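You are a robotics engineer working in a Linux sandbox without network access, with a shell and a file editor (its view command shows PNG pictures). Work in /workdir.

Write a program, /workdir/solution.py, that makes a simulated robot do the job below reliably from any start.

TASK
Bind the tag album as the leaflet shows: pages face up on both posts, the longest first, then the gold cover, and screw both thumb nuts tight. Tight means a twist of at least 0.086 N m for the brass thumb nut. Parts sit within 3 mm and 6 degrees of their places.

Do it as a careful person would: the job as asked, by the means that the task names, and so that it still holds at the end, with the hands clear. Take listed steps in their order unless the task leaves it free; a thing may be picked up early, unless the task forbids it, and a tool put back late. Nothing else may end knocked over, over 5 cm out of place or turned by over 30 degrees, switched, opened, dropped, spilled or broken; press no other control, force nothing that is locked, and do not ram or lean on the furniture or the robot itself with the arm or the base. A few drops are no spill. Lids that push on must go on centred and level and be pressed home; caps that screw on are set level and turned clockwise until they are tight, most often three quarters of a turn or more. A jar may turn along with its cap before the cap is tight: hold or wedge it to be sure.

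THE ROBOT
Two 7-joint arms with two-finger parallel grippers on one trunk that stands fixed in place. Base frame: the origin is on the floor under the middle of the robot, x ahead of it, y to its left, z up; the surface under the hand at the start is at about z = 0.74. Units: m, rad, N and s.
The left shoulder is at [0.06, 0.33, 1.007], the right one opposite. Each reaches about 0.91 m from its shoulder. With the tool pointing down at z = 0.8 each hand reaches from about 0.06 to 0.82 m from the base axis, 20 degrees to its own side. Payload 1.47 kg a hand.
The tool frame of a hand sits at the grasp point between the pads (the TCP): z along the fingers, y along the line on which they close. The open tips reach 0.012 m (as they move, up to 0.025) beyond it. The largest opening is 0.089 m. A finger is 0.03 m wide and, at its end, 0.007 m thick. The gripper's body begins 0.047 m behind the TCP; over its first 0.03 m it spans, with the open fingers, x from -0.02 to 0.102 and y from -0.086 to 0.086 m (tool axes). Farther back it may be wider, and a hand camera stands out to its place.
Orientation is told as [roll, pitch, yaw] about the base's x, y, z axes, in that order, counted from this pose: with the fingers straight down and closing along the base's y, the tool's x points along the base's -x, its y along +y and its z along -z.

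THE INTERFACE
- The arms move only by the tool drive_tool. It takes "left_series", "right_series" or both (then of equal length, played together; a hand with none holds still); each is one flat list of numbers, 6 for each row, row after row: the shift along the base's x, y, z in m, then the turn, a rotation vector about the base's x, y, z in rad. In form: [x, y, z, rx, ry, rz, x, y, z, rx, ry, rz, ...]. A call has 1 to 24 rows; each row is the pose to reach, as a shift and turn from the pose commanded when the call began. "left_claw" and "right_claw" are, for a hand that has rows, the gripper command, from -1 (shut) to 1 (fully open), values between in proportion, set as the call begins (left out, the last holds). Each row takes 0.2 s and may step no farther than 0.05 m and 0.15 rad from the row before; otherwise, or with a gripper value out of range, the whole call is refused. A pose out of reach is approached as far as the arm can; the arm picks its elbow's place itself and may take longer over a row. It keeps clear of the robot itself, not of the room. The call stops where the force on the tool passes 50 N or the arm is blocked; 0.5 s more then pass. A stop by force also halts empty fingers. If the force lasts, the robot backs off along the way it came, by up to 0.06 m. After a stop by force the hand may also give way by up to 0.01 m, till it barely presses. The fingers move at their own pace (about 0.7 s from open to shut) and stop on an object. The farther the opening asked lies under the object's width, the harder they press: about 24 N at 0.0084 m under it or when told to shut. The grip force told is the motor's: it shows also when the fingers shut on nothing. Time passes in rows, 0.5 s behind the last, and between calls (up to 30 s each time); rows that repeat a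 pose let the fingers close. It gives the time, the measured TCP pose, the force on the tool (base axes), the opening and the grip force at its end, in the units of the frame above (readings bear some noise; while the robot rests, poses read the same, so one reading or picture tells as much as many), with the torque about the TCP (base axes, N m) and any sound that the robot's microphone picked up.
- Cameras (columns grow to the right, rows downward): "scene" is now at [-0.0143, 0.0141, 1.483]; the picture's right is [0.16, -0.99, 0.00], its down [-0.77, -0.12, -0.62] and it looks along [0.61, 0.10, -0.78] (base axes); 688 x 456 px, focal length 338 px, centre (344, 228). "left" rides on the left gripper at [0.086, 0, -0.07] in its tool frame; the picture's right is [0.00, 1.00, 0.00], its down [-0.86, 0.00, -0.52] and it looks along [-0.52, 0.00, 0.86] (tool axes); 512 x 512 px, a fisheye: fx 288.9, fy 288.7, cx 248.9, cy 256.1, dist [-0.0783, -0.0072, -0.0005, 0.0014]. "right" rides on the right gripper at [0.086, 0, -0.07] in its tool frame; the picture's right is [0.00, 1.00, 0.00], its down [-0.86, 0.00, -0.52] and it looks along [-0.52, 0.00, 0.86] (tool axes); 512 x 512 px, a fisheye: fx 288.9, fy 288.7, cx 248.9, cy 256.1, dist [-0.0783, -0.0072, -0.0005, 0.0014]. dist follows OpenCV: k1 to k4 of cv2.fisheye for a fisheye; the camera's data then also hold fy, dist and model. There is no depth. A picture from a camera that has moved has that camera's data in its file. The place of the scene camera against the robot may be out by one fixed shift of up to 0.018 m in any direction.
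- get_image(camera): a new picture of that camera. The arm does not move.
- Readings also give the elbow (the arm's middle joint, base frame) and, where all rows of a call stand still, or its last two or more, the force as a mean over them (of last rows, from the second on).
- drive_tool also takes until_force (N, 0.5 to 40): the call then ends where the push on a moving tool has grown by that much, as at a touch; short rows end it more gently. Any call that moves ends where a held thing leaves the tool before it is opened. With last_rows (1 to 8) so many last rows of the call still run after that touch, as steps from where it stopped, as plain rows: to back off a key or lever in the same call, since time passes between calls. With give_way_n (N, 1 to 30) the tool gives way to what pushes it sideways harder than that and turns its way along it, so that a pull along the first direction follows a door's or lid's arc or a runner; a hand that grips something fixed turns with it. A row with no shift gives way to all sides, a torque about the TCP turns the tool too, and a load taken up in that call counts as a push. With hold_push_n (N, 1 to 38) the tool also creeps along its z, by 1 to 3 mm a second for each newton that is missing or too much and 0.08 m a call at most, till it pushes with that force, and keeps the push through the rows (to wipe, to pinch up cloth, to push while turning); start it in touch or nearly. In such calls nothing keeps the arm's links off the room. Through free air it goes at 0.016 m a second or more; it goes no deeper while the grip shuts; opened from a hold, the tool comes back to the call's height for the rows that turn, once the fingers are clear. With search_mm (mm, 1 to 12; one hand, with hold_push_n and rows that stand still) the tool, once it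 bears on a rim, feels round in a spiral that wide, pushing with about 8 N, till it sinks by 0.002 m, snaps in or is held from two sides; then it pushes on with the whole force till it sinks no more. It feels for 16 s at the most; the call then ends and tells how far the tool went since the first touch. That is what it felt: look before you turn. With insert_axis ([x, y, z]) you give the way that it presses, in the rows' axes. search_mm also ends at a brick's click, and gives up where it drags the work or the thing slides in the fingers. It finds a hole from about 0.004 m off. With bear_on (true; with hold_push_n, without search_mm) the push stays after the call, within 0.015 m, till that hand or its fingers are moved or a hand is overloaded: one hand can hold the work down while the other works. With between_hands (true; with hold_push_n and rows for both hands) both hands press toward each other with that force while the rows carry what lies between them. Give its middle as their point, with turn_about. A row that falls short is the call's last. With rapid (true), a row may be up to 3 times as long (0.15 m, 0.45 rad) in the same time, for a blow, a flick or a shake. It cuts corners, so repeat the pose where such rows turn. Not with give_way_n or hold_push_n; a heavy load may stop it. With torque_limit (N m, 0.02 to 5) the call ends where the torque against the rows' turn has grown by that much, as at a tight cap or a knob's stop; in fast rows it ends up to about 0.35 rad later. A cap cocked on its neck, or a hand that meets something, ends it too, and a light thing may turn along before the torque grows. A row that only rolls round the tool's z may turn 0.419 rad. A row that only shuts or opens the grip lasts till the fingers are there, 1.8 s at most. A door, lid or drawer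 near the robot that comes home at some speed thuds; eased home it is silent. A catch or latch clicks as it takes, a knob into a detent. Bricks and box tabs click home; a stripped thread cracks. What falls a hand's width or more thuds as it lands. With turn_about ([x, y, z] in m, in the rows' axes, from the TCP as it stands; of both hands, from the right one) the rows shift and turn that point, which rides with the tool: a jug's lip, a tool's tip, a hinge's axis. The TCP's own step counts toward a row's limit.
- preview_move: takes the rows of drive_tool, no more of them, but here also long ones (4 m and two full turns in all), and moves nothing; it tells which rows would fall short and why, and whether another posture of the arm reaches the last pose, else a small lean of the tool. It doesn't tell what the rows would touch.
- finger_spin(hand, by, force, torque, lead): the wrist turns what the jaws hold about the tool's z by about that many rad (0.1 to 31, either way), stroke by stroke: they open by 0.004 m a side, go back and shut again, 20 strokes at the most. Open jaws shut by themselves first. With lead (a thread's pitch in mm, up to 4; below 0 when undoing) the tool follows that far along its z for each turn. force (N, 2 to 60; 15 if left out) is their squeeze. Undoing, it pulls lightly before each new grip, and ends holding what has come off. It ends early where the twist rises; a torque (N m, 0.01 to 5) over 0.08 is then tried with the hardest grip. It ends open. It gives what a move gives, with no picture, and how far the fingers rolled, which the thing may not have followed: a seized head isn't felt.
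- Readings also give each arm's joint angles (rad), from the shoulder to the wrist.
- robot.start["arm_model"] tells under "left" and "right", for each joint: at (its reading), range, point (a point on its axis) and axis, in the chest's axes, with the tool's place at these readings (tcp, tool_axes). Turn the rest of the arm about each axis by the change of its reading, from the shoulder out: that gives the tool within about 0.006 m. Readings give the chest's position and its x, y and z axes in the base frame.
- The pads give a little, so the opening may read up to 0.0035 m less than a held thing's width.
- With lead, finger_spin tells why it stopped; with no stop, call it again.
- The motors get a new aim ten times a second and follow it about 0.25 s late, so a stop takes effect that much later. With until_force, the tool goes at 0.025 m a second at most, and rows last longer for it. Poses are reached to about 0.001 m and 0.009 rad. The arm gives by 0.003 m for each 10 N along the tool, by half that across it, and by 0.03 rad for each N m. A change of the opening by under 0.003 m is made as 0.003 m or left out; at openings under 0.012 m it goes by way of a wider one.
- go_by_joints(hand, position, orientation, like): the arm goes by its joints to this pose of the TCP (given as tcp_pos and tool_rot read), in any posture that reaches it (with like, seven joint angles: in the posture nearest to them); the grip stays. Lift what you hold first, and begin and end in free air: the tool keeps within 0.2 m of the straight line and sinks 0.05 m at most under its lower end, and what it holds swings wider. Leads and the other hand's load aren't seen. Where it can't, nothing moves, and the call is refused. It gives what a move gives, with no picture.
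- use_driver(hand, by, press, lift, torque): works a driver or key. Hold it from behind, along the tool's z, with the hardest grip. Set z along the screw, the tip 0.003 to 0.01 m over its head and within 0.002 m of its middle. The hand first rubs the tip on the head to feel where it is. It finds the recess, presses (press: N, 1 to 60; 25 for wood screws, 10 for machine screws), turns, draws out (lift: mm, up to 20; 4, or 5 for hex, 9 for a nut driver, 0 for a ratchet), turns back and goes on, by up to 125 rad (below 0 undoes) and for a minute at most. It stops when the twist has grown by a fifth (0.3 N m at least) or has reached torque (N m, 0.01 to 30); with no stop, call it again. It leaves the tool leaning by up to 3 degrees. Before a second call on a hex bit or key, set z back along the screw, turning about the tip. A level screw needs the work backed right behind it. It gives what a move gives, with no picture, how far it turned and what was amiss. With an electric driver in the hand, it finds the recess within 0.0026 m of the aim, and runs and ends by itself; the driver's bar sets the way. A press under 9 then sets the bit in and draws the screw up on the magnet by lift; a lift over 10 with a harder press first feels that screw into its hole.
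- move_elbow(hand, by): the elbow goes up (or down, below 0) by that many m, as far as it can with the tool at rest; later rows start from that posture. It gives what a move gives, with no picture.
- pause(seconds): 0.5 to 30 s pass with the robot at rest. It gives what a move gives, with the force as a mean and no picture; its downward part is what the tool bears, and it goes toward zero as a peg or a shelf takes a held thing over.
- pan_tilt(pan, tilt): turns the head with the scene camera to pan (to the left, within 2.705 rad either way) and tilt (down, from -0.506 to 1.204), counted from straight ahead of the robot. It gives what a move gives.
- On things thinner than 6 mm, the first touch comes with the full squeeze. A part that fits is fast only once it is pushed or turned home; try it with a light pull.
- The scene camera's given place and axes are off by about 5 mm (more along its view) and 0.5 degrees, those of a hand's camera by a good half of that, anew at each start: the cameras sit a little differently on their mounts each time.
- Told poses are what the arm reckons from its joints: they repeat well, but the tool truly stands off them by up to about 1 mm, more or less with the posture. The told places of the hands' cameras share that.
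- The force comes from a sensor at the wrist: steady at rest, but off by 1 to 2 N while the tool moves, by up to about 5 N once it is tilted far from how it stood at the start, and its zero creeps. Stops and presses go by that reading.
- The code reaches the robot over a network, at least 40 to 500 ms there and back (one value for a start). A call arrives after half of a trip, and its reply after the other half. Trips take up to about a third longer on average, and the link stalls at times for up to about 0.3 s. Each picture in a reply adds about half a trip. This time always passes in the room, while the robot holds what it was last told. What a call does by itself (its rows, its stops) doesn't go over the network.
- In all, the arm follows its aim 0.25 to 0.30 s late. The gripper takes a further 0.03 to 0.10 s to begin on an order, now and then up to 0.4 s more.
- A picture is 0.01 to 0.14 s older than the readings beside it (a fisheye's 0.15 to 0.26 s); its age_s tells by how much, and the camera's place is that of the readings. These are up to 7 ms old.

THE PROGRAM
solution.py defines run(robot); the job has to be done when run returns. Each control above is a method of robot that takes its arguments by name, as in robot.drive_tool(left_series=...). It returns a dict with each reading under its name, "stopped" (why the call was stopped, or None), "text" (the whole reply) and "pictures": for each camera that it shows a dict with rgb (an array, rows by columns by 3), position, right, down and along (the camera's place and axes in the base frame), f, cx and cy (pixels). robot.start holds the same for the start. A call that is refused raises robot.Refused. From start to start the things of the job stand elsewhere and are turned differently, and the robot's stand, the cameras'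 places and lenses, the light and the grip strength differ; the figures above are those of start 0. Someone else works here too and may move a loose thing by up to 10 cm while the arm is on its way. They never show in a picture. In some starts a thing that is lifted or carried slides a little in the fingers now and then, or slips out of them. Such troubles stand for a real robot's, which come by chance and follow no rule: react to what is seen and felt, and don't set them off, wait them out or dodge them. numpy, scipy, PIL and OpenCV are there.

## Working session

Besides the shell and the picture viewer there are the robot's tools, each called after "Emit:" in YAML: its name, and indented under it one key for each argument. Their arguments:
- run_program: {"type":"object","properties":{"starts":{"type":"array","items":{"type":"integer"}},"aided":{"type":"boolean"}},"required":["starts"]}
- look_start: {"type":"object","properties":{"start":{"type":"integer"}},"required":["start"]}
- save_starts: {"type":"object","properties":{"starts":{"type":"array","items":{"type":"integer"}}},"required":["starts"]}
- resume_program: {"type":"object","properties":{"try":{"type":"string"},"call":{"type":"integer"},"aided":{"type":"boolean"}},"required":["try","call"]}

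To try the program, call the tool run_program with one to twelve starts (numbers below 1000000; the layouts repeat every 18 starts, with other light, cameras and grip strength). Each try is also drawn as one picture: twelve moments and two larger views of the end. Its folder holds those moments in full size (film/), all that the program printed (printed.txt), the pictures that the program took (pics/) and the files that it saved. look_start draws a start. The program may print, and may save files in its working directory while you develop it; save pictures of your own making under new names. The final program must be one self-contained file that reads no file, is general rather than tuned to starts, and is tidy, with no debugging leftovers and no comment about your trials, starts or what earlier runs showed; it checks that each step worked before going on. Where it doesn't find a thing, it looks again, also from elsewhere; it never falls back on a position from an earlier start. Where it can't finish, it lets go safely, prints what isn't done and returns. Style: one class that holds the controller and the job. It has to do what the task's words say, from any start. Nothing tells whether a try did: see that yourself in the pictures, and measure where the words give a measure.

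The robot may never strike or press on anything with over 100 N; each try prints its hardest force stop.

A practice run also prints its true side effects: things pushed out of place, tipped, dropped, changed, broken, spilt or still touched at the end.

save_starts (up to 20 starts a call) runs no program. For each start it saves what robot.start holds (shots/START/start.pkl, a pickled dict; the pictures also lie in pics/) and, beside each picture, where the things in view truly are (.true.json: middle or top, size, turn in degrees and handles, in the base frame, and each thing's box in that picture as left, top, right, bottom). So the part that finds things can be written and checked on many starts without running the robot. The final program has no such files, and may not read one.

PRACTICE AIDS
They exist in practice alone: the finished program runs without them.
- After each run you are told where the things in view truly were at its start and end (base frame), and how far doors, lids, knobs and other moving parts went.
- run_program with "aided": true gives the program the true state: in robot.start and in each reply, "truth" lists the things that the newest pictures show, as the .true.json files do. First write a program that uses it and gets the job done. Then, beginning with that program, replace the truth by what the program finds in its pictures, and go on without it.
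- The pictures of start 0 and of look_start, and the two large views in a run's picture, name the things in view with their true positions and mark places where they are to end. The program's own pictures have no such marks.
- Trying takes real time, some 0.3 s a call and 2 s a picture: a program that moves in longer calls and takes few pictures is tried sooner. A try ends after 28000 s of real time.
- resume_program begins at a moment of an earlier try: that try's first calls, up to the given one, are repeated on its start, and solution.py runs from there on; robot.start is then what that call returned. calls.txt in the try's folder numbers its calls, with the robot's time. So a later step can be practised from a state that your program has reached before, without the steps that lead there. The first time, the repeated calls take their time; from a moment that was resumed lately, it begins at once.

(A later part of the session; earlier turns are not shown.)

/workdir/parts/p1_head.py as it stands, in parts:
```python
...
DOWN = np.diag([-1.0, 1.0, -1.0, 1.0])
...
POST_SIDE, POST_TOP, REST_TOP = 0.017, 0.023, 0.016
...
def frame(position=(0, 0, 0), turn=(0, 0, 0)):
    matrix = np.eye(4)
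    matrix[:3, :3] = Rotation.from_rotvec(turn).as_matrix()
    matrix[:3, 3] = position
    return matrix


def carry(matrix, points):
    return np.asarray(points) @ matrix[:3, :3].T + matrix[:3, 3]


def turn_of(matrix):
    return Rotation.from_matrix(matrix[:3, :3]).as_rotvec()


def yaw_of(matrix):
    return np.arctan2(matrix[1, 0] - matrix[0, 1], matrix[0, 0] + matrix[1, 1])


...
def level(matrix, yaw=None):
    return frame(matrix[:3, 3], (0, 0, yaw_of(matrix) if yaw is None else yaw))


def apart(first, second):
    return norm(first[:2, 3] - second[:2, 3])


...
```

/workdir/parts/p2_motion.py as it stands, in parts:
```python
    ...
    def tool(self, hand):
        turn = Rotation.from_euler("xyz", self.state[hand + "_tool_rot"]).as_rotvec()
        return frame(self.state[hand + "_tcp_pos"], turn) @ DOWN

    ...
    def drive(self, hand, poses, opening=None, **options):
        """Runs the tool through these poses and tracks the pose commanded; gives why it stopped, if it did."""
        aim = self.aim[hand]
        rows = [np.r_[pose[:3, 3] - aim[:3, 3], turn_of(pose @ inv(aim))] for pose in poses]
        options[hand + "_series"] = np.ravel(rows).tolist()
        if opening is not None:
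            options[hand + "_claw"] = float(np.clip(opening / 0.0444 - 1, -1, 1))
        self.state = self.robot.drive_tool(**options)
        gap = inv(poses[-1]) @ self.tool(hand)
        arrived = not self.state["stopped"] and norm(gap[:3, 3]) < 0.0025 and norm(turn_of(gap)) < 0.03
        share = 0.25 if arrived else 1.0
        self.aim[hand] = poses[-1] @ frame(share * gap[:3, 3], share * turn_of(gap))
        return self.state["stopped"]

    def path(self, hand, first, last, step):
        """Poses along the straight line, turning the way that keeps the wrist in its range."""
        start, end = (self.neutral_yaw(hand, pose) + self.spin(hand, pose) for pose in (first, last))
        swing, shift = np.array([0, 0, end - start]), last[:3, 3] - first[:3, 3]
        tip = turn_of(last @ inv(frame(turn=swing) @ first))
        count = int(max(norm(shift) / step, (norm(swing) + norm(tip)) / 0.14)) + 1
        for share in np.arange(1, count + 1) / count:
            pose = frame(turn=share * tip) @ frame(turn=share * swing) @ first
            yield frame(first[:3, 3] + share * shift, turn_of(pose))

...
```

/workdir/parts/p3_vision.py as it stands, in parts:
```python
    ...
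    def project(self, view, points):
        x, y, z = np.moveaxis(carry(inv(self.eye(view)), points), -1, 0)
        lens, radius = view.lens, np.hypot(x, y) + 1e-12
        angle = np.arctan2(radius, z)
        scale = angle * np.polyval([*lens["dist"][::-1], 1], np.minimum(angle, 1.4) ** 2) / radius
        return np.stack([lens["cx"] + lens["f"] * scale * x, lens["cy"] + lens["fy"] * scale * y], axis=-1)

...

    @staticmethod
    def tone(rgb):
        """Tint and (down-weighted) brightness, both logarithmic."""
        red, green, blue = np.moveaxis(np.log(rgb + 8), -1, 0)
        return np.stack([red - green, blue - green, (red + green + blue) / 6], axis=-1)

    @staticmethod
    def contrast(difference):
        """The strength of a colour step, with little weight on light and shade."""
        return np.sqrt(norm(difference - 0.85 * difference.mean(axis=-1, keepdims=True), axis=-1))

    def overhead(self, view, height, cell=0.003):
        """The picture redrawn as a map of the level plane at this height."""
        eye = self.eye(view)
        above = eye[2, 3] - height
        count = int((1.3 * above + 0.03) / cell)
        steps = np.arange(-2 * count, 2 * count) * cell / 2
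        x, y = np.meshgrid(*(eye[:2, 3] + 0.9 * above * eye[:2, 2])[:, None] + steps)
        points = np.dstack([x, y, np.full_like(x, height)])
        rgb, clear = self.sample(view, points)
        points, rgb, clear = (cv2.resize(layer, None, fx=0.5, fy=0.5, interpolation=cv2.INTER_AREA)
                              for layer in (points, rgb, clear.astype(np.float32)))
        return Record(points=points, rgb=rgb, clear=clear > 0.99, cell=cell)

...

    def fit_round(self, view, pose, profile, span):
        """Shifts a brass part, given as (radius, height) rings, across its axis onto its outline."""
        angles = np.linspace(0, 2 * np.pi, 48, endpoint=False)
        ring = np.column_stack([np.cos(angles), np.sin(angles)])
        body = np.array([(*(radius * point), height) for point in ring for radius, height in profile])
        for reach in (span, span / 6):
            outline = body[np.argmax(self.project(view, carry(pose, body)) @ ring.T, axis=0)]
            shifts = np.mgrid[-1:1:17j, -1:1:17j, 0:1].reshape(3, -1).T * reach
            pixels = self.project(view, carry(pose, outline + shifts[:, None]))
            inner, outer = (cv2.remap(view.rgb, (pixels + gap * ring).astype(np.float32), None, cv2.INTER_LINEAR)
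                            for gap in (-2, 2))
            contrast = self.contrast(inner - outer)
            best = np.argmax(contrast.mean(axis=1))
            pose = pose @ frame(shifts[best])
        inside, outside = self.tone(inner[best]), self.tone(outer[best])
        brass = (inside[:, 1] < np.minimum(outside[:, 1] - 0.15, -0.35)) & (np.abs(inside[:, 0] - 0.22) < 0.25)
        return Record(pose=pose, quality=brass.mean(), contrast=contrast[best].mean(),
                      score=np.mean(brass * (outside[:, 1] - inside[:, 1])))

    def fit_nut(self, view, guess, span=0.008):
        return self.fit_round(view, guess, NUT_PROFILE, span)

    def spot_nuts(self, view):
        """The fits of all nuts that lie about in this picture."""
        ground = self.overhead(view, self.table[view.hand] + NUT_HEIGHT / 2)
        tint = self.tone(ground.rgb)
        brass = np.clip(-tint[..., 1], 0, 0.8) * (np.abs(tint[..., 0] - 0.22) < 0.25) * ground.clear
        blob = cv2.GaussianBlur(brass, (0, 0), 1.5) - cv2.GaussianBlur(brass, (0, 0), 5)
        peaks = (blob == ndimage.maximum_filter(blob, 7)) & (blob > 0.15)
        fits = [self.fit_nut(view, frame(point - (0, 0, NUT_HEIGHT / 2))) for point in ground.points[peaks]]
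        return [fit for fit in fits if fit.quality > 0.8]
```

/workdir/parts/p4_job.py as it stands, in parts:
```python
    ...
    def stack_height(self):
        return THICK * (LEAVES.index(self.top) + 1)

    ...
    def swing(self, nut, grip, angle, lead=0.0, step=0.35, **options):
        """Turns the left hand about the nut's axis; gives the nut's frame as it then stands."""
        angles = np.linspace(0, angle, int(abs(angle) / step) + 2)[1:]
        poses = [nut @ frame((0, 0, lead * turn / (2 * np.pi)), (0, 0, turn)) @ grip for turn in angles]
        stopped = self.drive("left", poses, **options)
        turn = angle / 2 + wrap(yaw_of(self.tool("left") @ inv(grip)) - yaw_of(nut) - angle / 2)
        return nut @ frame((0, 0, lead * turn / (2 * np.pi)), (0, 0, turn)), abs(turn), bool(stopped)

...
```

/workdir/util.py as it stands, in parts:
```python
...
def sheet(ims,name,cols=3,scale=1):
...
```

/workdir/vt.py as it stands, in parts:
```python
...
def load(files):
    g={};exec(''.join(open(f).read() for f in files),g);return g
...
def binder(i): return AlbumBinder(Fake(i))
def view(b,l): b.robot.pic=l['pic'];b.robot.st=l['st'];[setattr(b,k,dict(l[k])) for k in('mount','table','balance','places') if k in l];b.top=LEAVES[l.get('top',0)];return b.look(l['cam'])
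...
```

View /workdir/my/a.png

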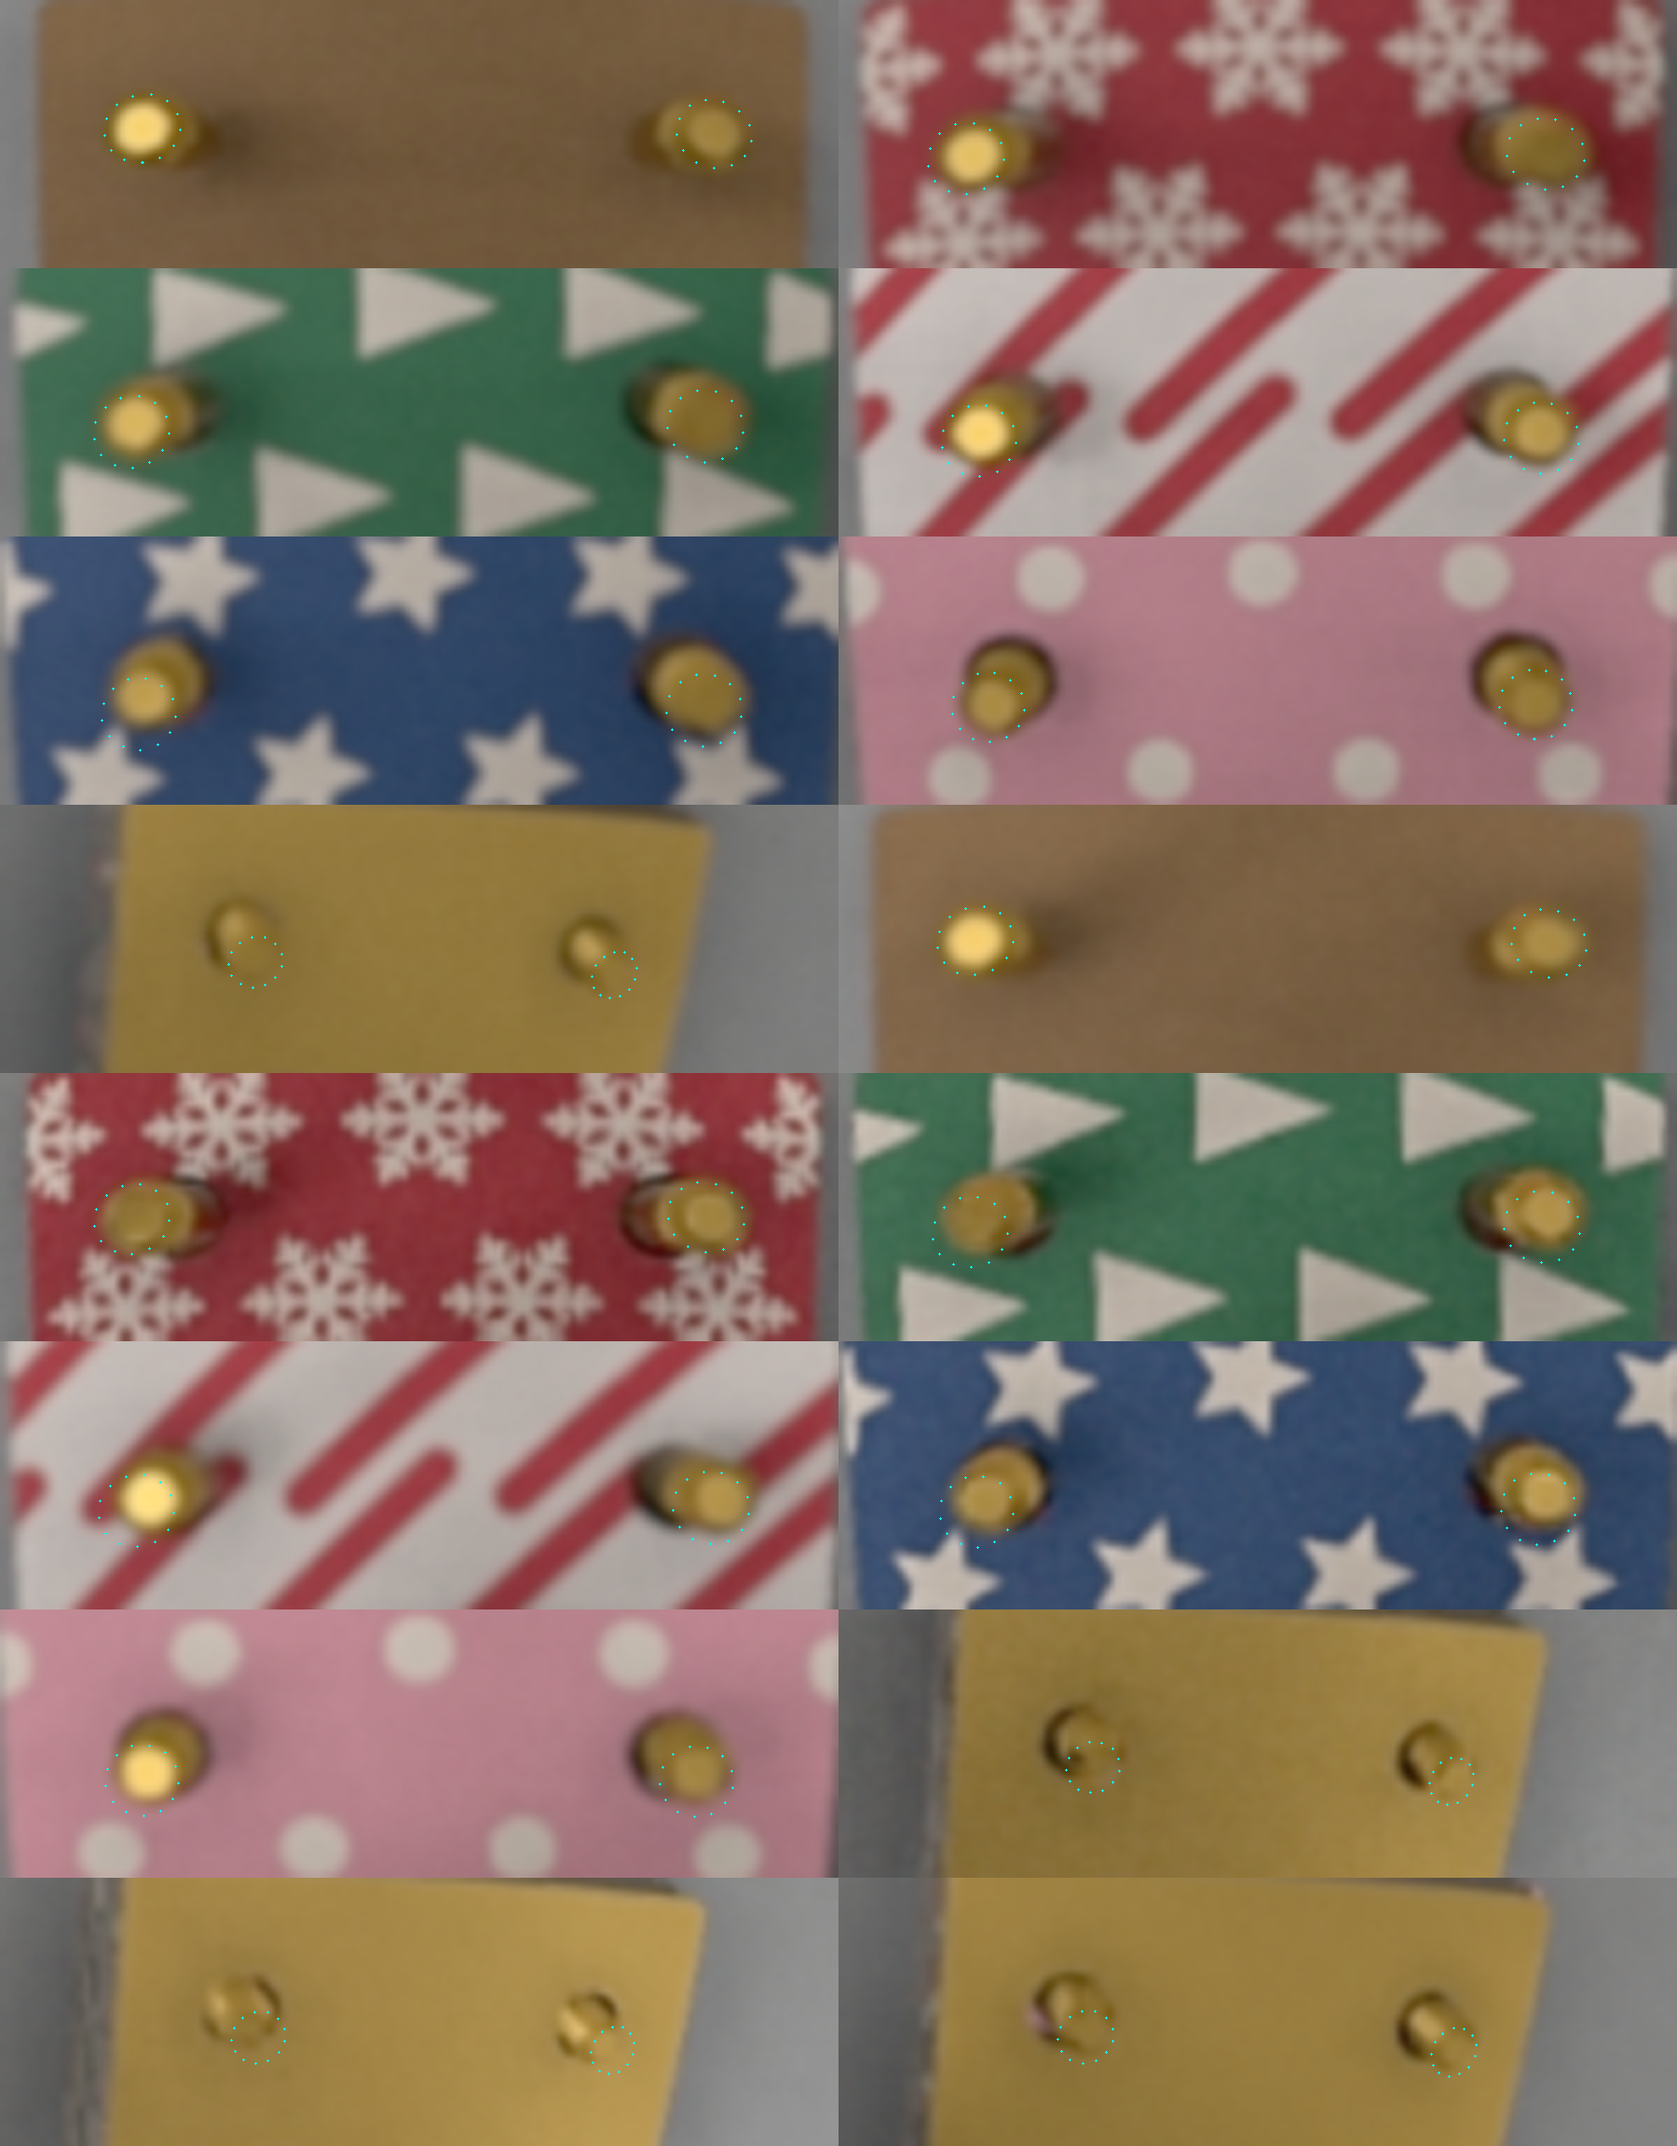

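```bash
cd /workdir && python3 - <<'E'
s=open('parts/p3_vision.py').read()
a=s.index("    def fit_round");b=s.index("    def fit_nut")
s=s[:a]+'''    @staticmethod
    def brassiness(rgb):
        """About 1 on brass, lit or shaded, and 0 on the table and the patterned pages."""
        yellow, blue = rgb[..., :2].min(axis=-1), rgb[..., 2]
        return np.clip((yellow - blue) / (0.55 * yellow + 8), 0, 1)

    def fit_round(self, view, pose, profile, span):
        """Shifts a brass part, given as (radius, height) rings, across its axis onto its outline."""
        angles = np.linspace(0, 2 * np.pi, 48, endpoint=False)
        ring = np.column_stack([np.cos(angles), np.sin(angles)])
        body = np.array([(*(radius * point), height) for point in ring for radius, height in profile])
        brass = self.brassiness(view.rgb)
        for reach in (span, span / 6):
            outline = body[np.argmax(self.project(view, carry(pose, body)) @ ring.T, axis=0)]
            shifts = np.mgrid[-1:1:17j, -1:1:17j, 0:1].reshape(3, -1).T * reach
            pixels = self.project(view, carry(pose, outline + shifts[:, None]))
            steps = sum(cv2.remap(brass, (pixels - gap * ring).astype(np.float32), None, cv2.INTER_LINEAR)
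                        * np.sign(gap) / 2 for gap in (-3, -1.2, 1.2, 3))
            best = np.argmax(steps.mean(axis=1))
            pose = pose @ frame(shifts[best])
        return Record(pose=pose, quality=np.mean(steps[best] > 0.2), score=steps[best].mean())

'''+s[b:]
s=s.replace('''        tint = self.tone(ground.rgb)
        brass = np.clip(-tint[..., 1], 0, 0.8) * (np.abs(tint[..., 0] - 0.22) < 0.25) * ground.clear
''','''        brass = self.brassiness(ground.rgb) * ground.clear
''')
open('parts/p3_vision.py','w').write(s)
E
cat > t10.py <<'E'
from vt import *
import copy,itertools
PD=[];ND=[];HD=[]
for i in (0,1,6,11):
    L=pickle.load(open(f'runs/009_start{i}/log.pkl','rb'));seen=set();b0=binder(i)
    for n,l in enumerate(L):
        b=copy.copy(b0)
        if l['tag']=='thread/held_leaf' and l['top'] not in seen:
            seen.add(l['top']);v=view(b,l);PD.append((b,v,L[n+1]['places'][b.top.name]))
        if l['tag']=='fasten/set_nut' and L[n-1]['tag']!=l['tag']:
            v0=view(b,L[n-1]);F=b.spot_nuts(v0);v=view(b,l);P=min(F,key=lambda f:apart(f.pose,v.tool)).pose
            v2=view(b,L[n+1]);ND.append((b,v0,v,v2,level(P,yaw_of(v.tool@DOWN))))
if __name__=='__main__':
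  if sys.argv[1]=='p':
    R=[]
    for rb,zs,rt,z0 in itertools.product((.0022,.00245),(.0015,.003,.0045),(.0014,.0017,.002),(-.001,.001,.003)):
        S=[];O=[]
        for b,v,P in PD:
            free=POST_TOP-b.stack_height()
            F=[b.fit_round(v,P@frame((0,s*.017,0)),((rb,z0),(rb,free-zs),(rt,free)),.0012) for s in(-1,1)]
            S+=[f.score for f in F];O.append(np.ravel([(inv(P)@f.pose)[:2,3]-(0,s*.017) for f,s in zip(F,(-1,1))])*1e3)
        R.append((np.mean(S),(rb,zs,rt,z0),np.mean(O,0),np.std(O,0),np.std(np.array(O)@[0,1,0,-1])))
    for r in sorted(R,key=lambda r:r[0])[-10:]:print(*r)
  else:
    R=[]
    for r,z0,z1 in itertools.product((.0082,.0085,.0088,.009),(0,.0005,.001,.0015),(.013,.0135,.014)):
        S=[];O=[]
        for b,v0,v,v2,P in ND:
            pr=((r,z0),(r,z1));f0=b.fit_round(v0,P,pr,.004);f1=b.fit_round(v,f0.pose,pr,.004);Q=v2.tool@inv(v.tool)@f0.pose;f2=b.fit_round(v2,Q,pr,.004)
            S.append([f0.score,f1.score,f2.score]);O.append(np.r_[(inv(f0.pose)@f1.pose)[0,3],(inv(Q)@f2.pose)[0,3]]*1e3)
        R.append((np.mean(S),(r,z0,z1),np.mean(S,0),np.array(O).T.ravel()))
    for r in sorted(R,key=lambda r:r[0])[-8:]:print(*r)
E
export OMP_NUM_THREADS=1 OPENBLAS_NUM_THREADS=1; python3 t10.py p > my/p.txt & python3 t10.py n; wait; cat my/p.txt
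```

```text
0.6041545968869679 (0.0085, 0.0015, 0.013) [0.78 0.45 0.58] [-1.75 -1.5  -0.92 -0.83 -0.83 -0.75 -1.   -1.17 -1.17 -1.5  -1.08 -0.5  -0.58 -0.67 -0.58 -0.83 -1.   -1.  ]
0.6059226117066145 (0.0082, 0.0005, 0.0135) [0.74 0.48 0.59] [-1.92 -1.33 -0.92 -0.83 -0.83 -0.67 -1.08 -1.25 -1.25 -1.42 -0.83 -0.42 -0.42 -0.42 -0.42 -0.75 -0.83 -0.83]
0.6066949365103775 (0.0082, 0.0015, 0.014) [0.75 0.48 0.6 ] [-2.17 -1.92 -1.5  -1.33 -1.25 -1.25 -1.5  -1.75 -1.75 -1.83 -1.5  -1.08 -1.08 -1.   -1.   -1.33 -1.42 -1.42]
0.6081001845551148 (0.0082, 0.001, 0.013) [0.73 0.47 0.62] [-1.75 -1.25 -0.67 -0.67 -0.67 -0.5  -0.75 -0.92 -0.92 -1.5  -1.   -0.58 -0.5  -0.58 -0.5  -0.75 -0.83 -0.83]
0.608446348649831 (0.0082, 0.0015, 0.0135) [0.74 0.47 0.61] [-2.   -1.67 -1.08 -1.   -1.   -0.92 -1.25 -1.42 -1.42 -1.75 -1.33 -0.92 -0.83 -0.92 -0.83 -1.08 -1.25 -1.25]
0.6093489140369478 (0.0082, 0.001, 0.0135) [0.74 0.48 0.61] [-2.   -1.5  -1.08 -0.92 -0.92 -0.83 -1.08 -1.33 -1.42 -1.58 -1.08 -0.75 -0.67 -0.67 -0.67 -0.92 -1.08 -1.08]
0.6095274195564819 (0.0082, 0, 0.013) [0.74 0.49 0.61] [-1.58 -1.   -0.67 -0.42 -0.42 -0.25 -0.5  -0.83 -0.83 -1.17 -0.58 -0.17 -0.08 -0.08 -0.   -0.33 -0.5  -0.5 ]
0.6108634501105678 (0.0082, 0.0005, 0.013) [0.74 0.48 0.61] [-1.75 -1.08 -0.75 -0.58 -0.5  -0.42 -0.75 -0.92 -0.83 -1.42 -0.75 -0.5  -0.33 -0.33 -0.33 -0.58 -0.75 -0.75]
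0.6820605868600861 (0.00245, 0.0015, 0.0017, 0.001) [-0.41 -0.07 -0.41  0.1 ] [0.27 0.38 0.24 0.41] 0.48339506610074023
0.6835950999820026 (0.00245, 0.0045, 0.0014, -0.001) [-0.24 -0.59 -0.21  0.58] [0.31 0.43 0.28 0.47] 0.6361428568922284
0.684764313809493 (0.00245, 0.003, 0.0014, 0.003) [-0.39 -0.25 -0.38  0.22] [0.3  0.47 0.24 0.47] 0.6582377304000185
0.6849699290491325 (0.00245, 0.003, 0.0017, 0.003) [-0.41 -0.24 -0.39  0.21] [0.29 0.47 0.24 0.48] 0.6679284933450365
0.6863587653252461 (0.00245, 0.003, 0.002, 0.003) [-0.46 -0.11 -0.45  0.13] [0.3  0.45 0.25 0.49] 0.6698418851054645
0.6889188546109511 (0.00245, 0.003, 0.0017, 0.001) [-0.36 -0.31 -0.34  0.3 ] [0.27 0.43 0.21 0.46] 0.6028577775893258
0.6902263989083305 (0.00245, 0.003, 0.0014, 0.001) [-0.33 -0.32 -0.32  0.32] [0.29 0.43 0.23 0.44] 0.5903512004988944
0.6920525412438744 (0.00245, 0.0015, 0.002, 0.003) [-0.48 -0.02 -0.47  0.02] [0.32 0.43 0.28 0.44] 0.5747584033506467
0.6927774682365823 (0.00245, 0.0015, 0.0014, 0.003) [-0.47 -0.02 -0.46  0.03] [0.31 0.43 0.28 0.44] 0.5741983769061133
0.6927774682365823 (0.00245, 0.0015, 0.0017, 0.003) [-0.47 -0.02 -0.46  0.03] [0.31 0.43 0.28 0.44] 0.5741983769061133
```

```bash
cd /workdir && cat > t11.py <<'E'
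from t10 import *
def crop(b,v,P,pr,h,sc):
    a=np.linspace(0,6.28,30);p=b.project(v,carry(P,[(r*np.cos(t),r*np.sin(t),z) for t in a for r,z in pr]));o=(p.mean(0).round()-h).astype(int)
    c=v.rgb.clip(0,255)[o[1]:o[1]+2*h,o[0]:o[0]+2*h];out=[]
    for im in (gam(c),np.dstack([b.brassiness(c)*255]*3).astype(np.uint8)):
        im=cv2.resize(im,None,fx=sc,fy=sc,interpolation=cv2.INTER_CUBIC)
        for q in (p-o+.5)*sc: cv2.circle(im,tuple(map(int,q)),1,(255,0,255),-1)
        out.append(im)
    return out
ims=[]
for b,v0,v,v2,P in ND[0:1]+ND[3:4]+ND[7:8]:
    pr=((.009,0),(.009,.014));P=b.fit_round(v0,P,((.0085,.0005),(.0085,.0135)),.004).pose
    ims+=crop(b,v0,P,pr,37,4)+crop(b,v,P,pr,37,4)+crop(b,v2,v2.tool@inv(v.tool)@P,pr,37,4)
for b,v,P in PD[2:5]+PD[21:24]:
    free=POST_TOP-b.stack_height()
    ims+=crop(b,v,P@frame((0,.017,0)),((.0025,0),(.0025,free-.003),(.0016,free)),16,9)
sheet(ims,'a',6)
E
python3 t11.py
```

```text
(no output)
```

View /workdir/my/a.png

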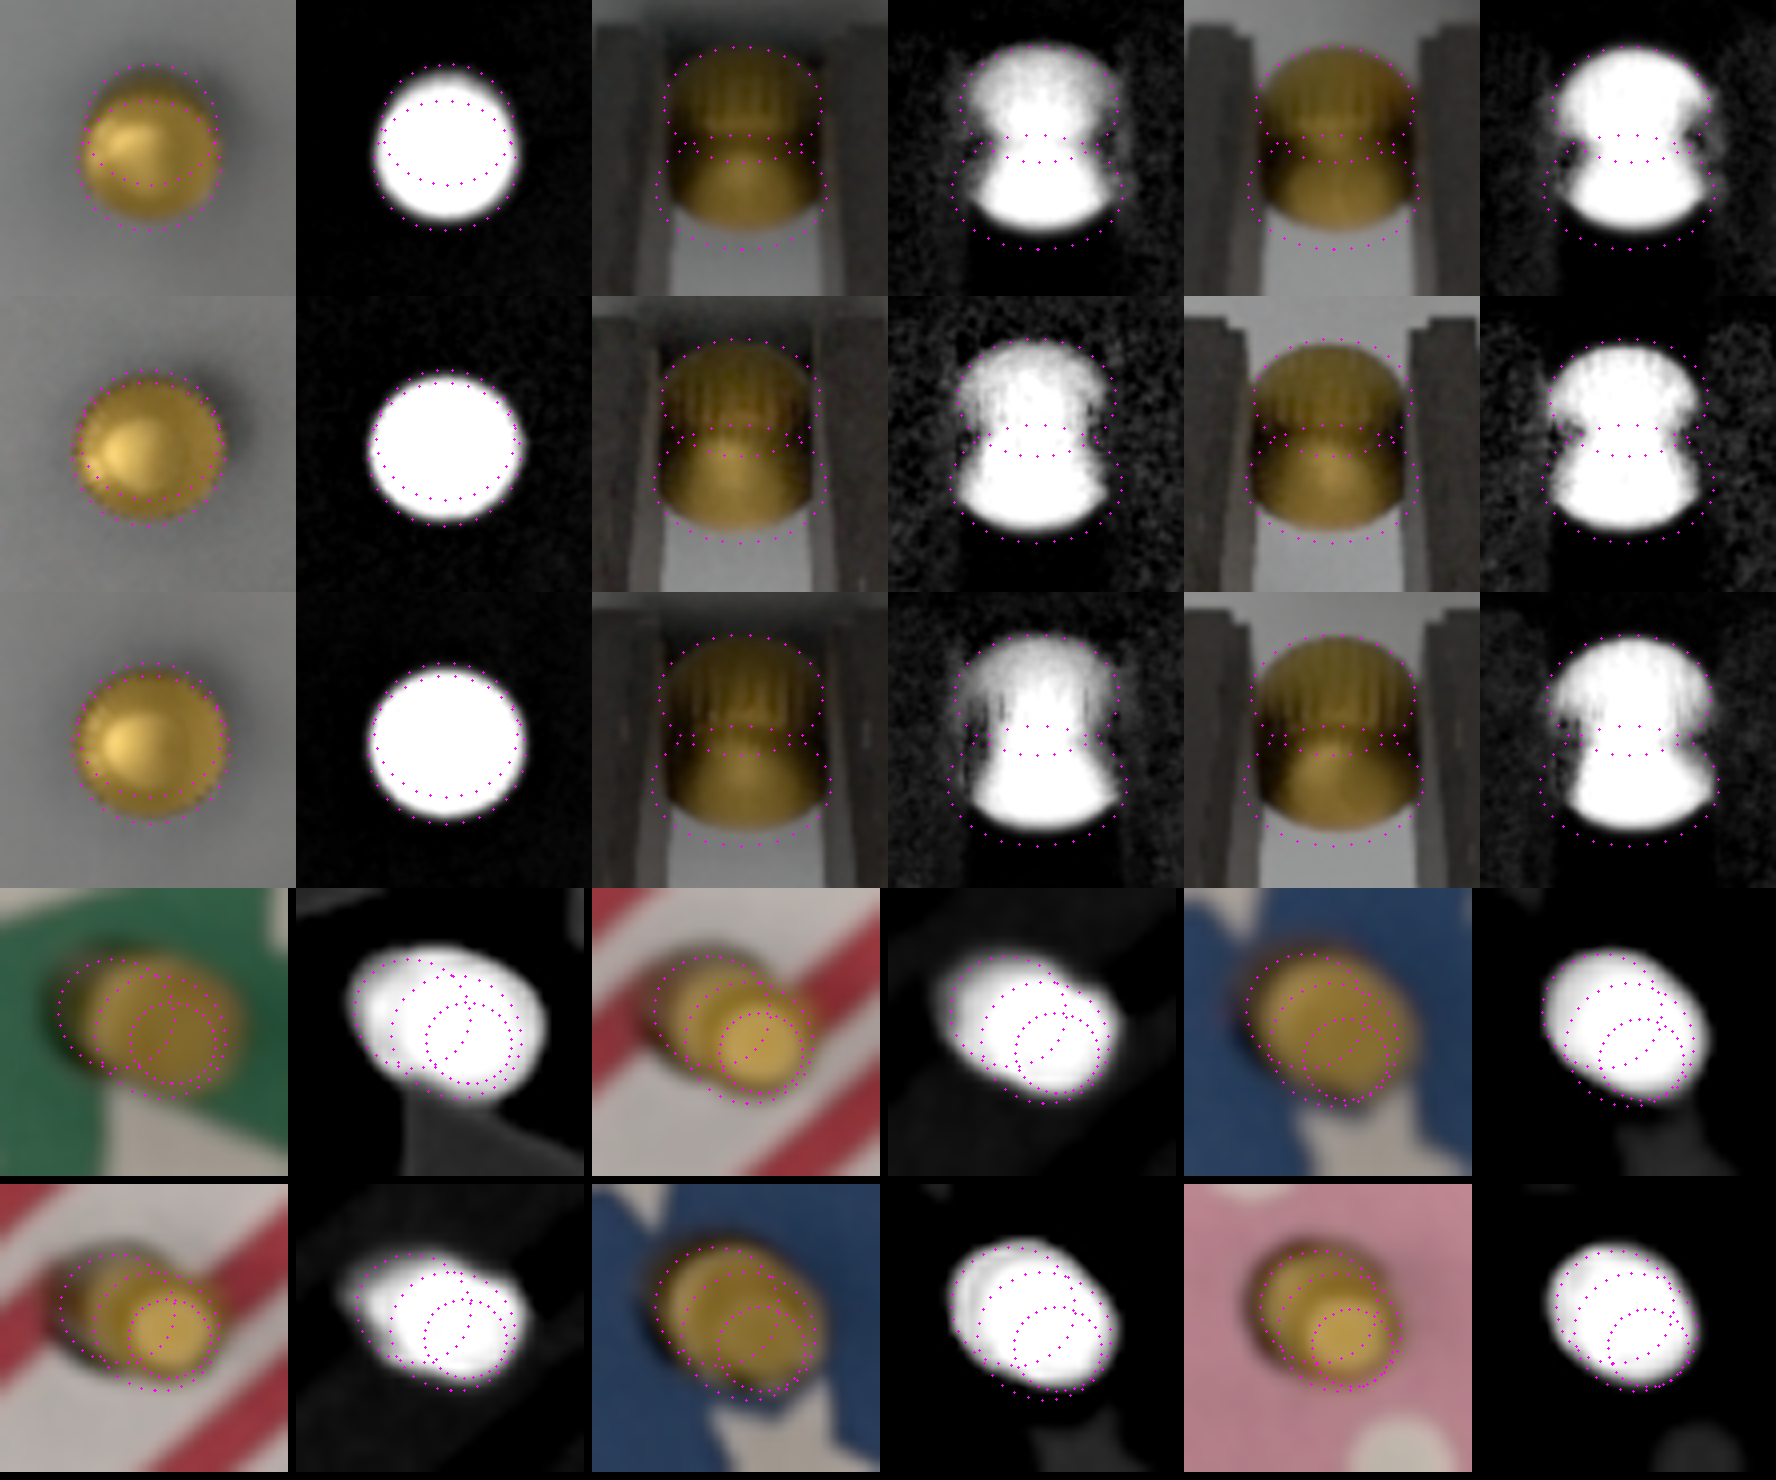

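```bash
cd /workdir && python3 - <<'E'
s=open('parts/p3_vision.py').read()
s=s.replace("(0.55 * yellow + 8)","(0.7 * yellow + 5)")
open('parts/p3_vision.py','w').write(s)
s=open('t10.py').read()
s=s.replace("itertools.product((.0082,.0085,.0088,.009),(0,.0005,.001,.0015),(.013,.0135,.014))","itertools.product((.0083,.0086),(0,),(.012,.0125,.013))")
s=s.replace("itertools.product((.0022,.00245),(.0015,.003,.0045),(.0014,.0017,.002),(-.001,.001,.003))","itertools.product((.0024,.0026),(.002,.003),(.0017,),(0,.002))")
open('t10.py','w').write(s)
s=open('parts/p2_motion.py').read()
a=s.index("        aim = self.aim[hand]\n        rows");b=s.index("    def path")
s=s[:a]+'''        aim = self.aim[hand]

        def row(pose):
            return np.r_[pose[:3, 3] - aim[:3, 3], turn_of(pose @ inv(aim))]

        options[hand + "_series"] = np.ravel([row(pose) for pose in poses]).tolist()
        if opening is not None:
            options[hand + "_claw"] = float(np.clip(opening / 0.0444 - 1, -1, 1))
        self.state = self.robot.drive_tool(**options)
        way = row(poses[-1])
        if self.state["stopped"]:
            weighted = way * np.repeat((1, 0.001), 3)
            way *= row(self.tool(hand)) @ weighted / max(way @ weighted, 1e-12)
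        commanded = frame(aim[:3, 3] + way[:3], way[3:]) @ frame(turn=turn_of(aim))
        gap = inv(commanded) @ self.tool(hand)
        share = 0.25 if norm(gap[:3, 3]) < 0.0025 and norm(turn_of(gap)) < 0.03 else 1.0
        self.aim[hand] = commanded @ frame(share * gap[:3, 3], share * turn_of(gap))
        return self.state["stopped"]

'''+s[b:]
open('parts/p2_motion.py','w').write(s)
s=open('parts/p4_job.py').read()
s=s.replace("int(abs(angle) / step) + 2)[1:]","int(abs(angle) / step) + 2)")
open('parts/p4_job.py','w').write(s)
E
export OMP_NUM_THREADS=1 OPENBLAS_NUM_THREADS=1; python3 t10.py p > my/p.txt & python3 t10.py n; wait; cat my/p.txt
```

```text
0.5466335885431728 (0.0086, 0, 0.013) [0.7  0.45 0.49] [-1.5  -0.92 -0.58 -0.25 -0.5  -0.17 -0.58 -0.92 -0.92 -0.75 -0.17  0.17  0.17  0.17  0.33 -0.08 -0.08 -0.17]
0.5674912003443869 (0.0086, 0, 0.0125) [0.7  0.47 0.53] [-1.33 -0.83 -0.42 -0.08 -0.33 -0.08 -0.33 -0.58 -0.75 -0.67 -0.08  0.17  0.25  0.25  0.42  0.08 -0.08 -0.17]
0.5806955822439647 (0.0086, 0, 0.012) [0.71 0.47 0.56] [-1.25 -0.58 -0.08  0.08  0.    0.25 -0.08 -0.33 -0.42 -0.83  0.    0.42  0.42  0.33  0.42  0.25  0.    0.  ]
0.5836010877631657 (0.0083, 0, 0.013) [0.69 0.49 0.57] [-1.58 -0.92 -0.58 -0.5  -0.5  -0.33 -0.5  -0.83 -0.92 -1.   -0.42  0.   -0.08  0.   -0.   -0.25 -0.42 -0.5 ]
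0.5918693292602862 (0.0083, 0, 0.012) [0.68 0.49 0.6 ] [-1.17 -0.5   0.08  0.    0.17  0.25  0.   -0.25 -0.25 -0.92 -0.17  0.17  0.33  0.25  0.33  0.08 -0.08 -0.17]
0.5921327149493381 (0.0083, 0, 0.0125) [0.69 0.49 0.59] [-1.5  -0.75 -0.25 -0.17 -0.25  0.   -0.33 -0.58 -0.58 -1.08 -0.33  0.08  0.08  0.08  0.08 -0.17 -0.33 -0.25]
0.5845439406674839 (0.0026, 0.002, 0.0017, 0) [-0.37 -0.1  -0.34  0.12] [0.22 0.34 0.22 0.35] 0.41470240124355384
0.5979210353304288 (0.0026, 0.003, 0.0017, 0) [-0.31 -0.24 -0.29  0.24] [0.23 0.37 0.21 0.38] 0.4566624372523014
0.5982525599050265 (0.0024, 0.002, 0.0017, 0) [-0.35 -0.21 -0.33  0.2 ] [0.24 0.38 0.22 0.4 ] 0.48913543341511306
0.5985486319000933 (0.0024, 0.003, 0.0017, 0.002) [-0.39 -0.3  -0.36  0.21] [0.29 0.49 0.25 0.48] 0.6994386389971737
0.5993082026415274 (0.0024, 0.003, 0.0017, 0) [-0.33 -0.36 -0.29  0.3 ] [0.25 0.43 0.22 0.45] 0.5975753962192953
0.6036623075777704 (0.0024, 0.002, 0.0017, 0.002) [-0.42 -0.16 -0.39  0.1 ] [0.28 0.45 0.26 0.45] 0.598173398715236
0.6047815716424867 (0.0026, 0.002, 0.0017, 0.002) [-0.42 -0.02 -0.41  0.03] [0.27 0.37 0.25 0.38] 0.4621890377293625
0.6103184591760146 (0.0026, 0.003, 0.0017, 0.002) [-0.36 -0.19 -0.36  0.15] [0.26 0.4  0.22 0.41] 0.5269144986512101
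```

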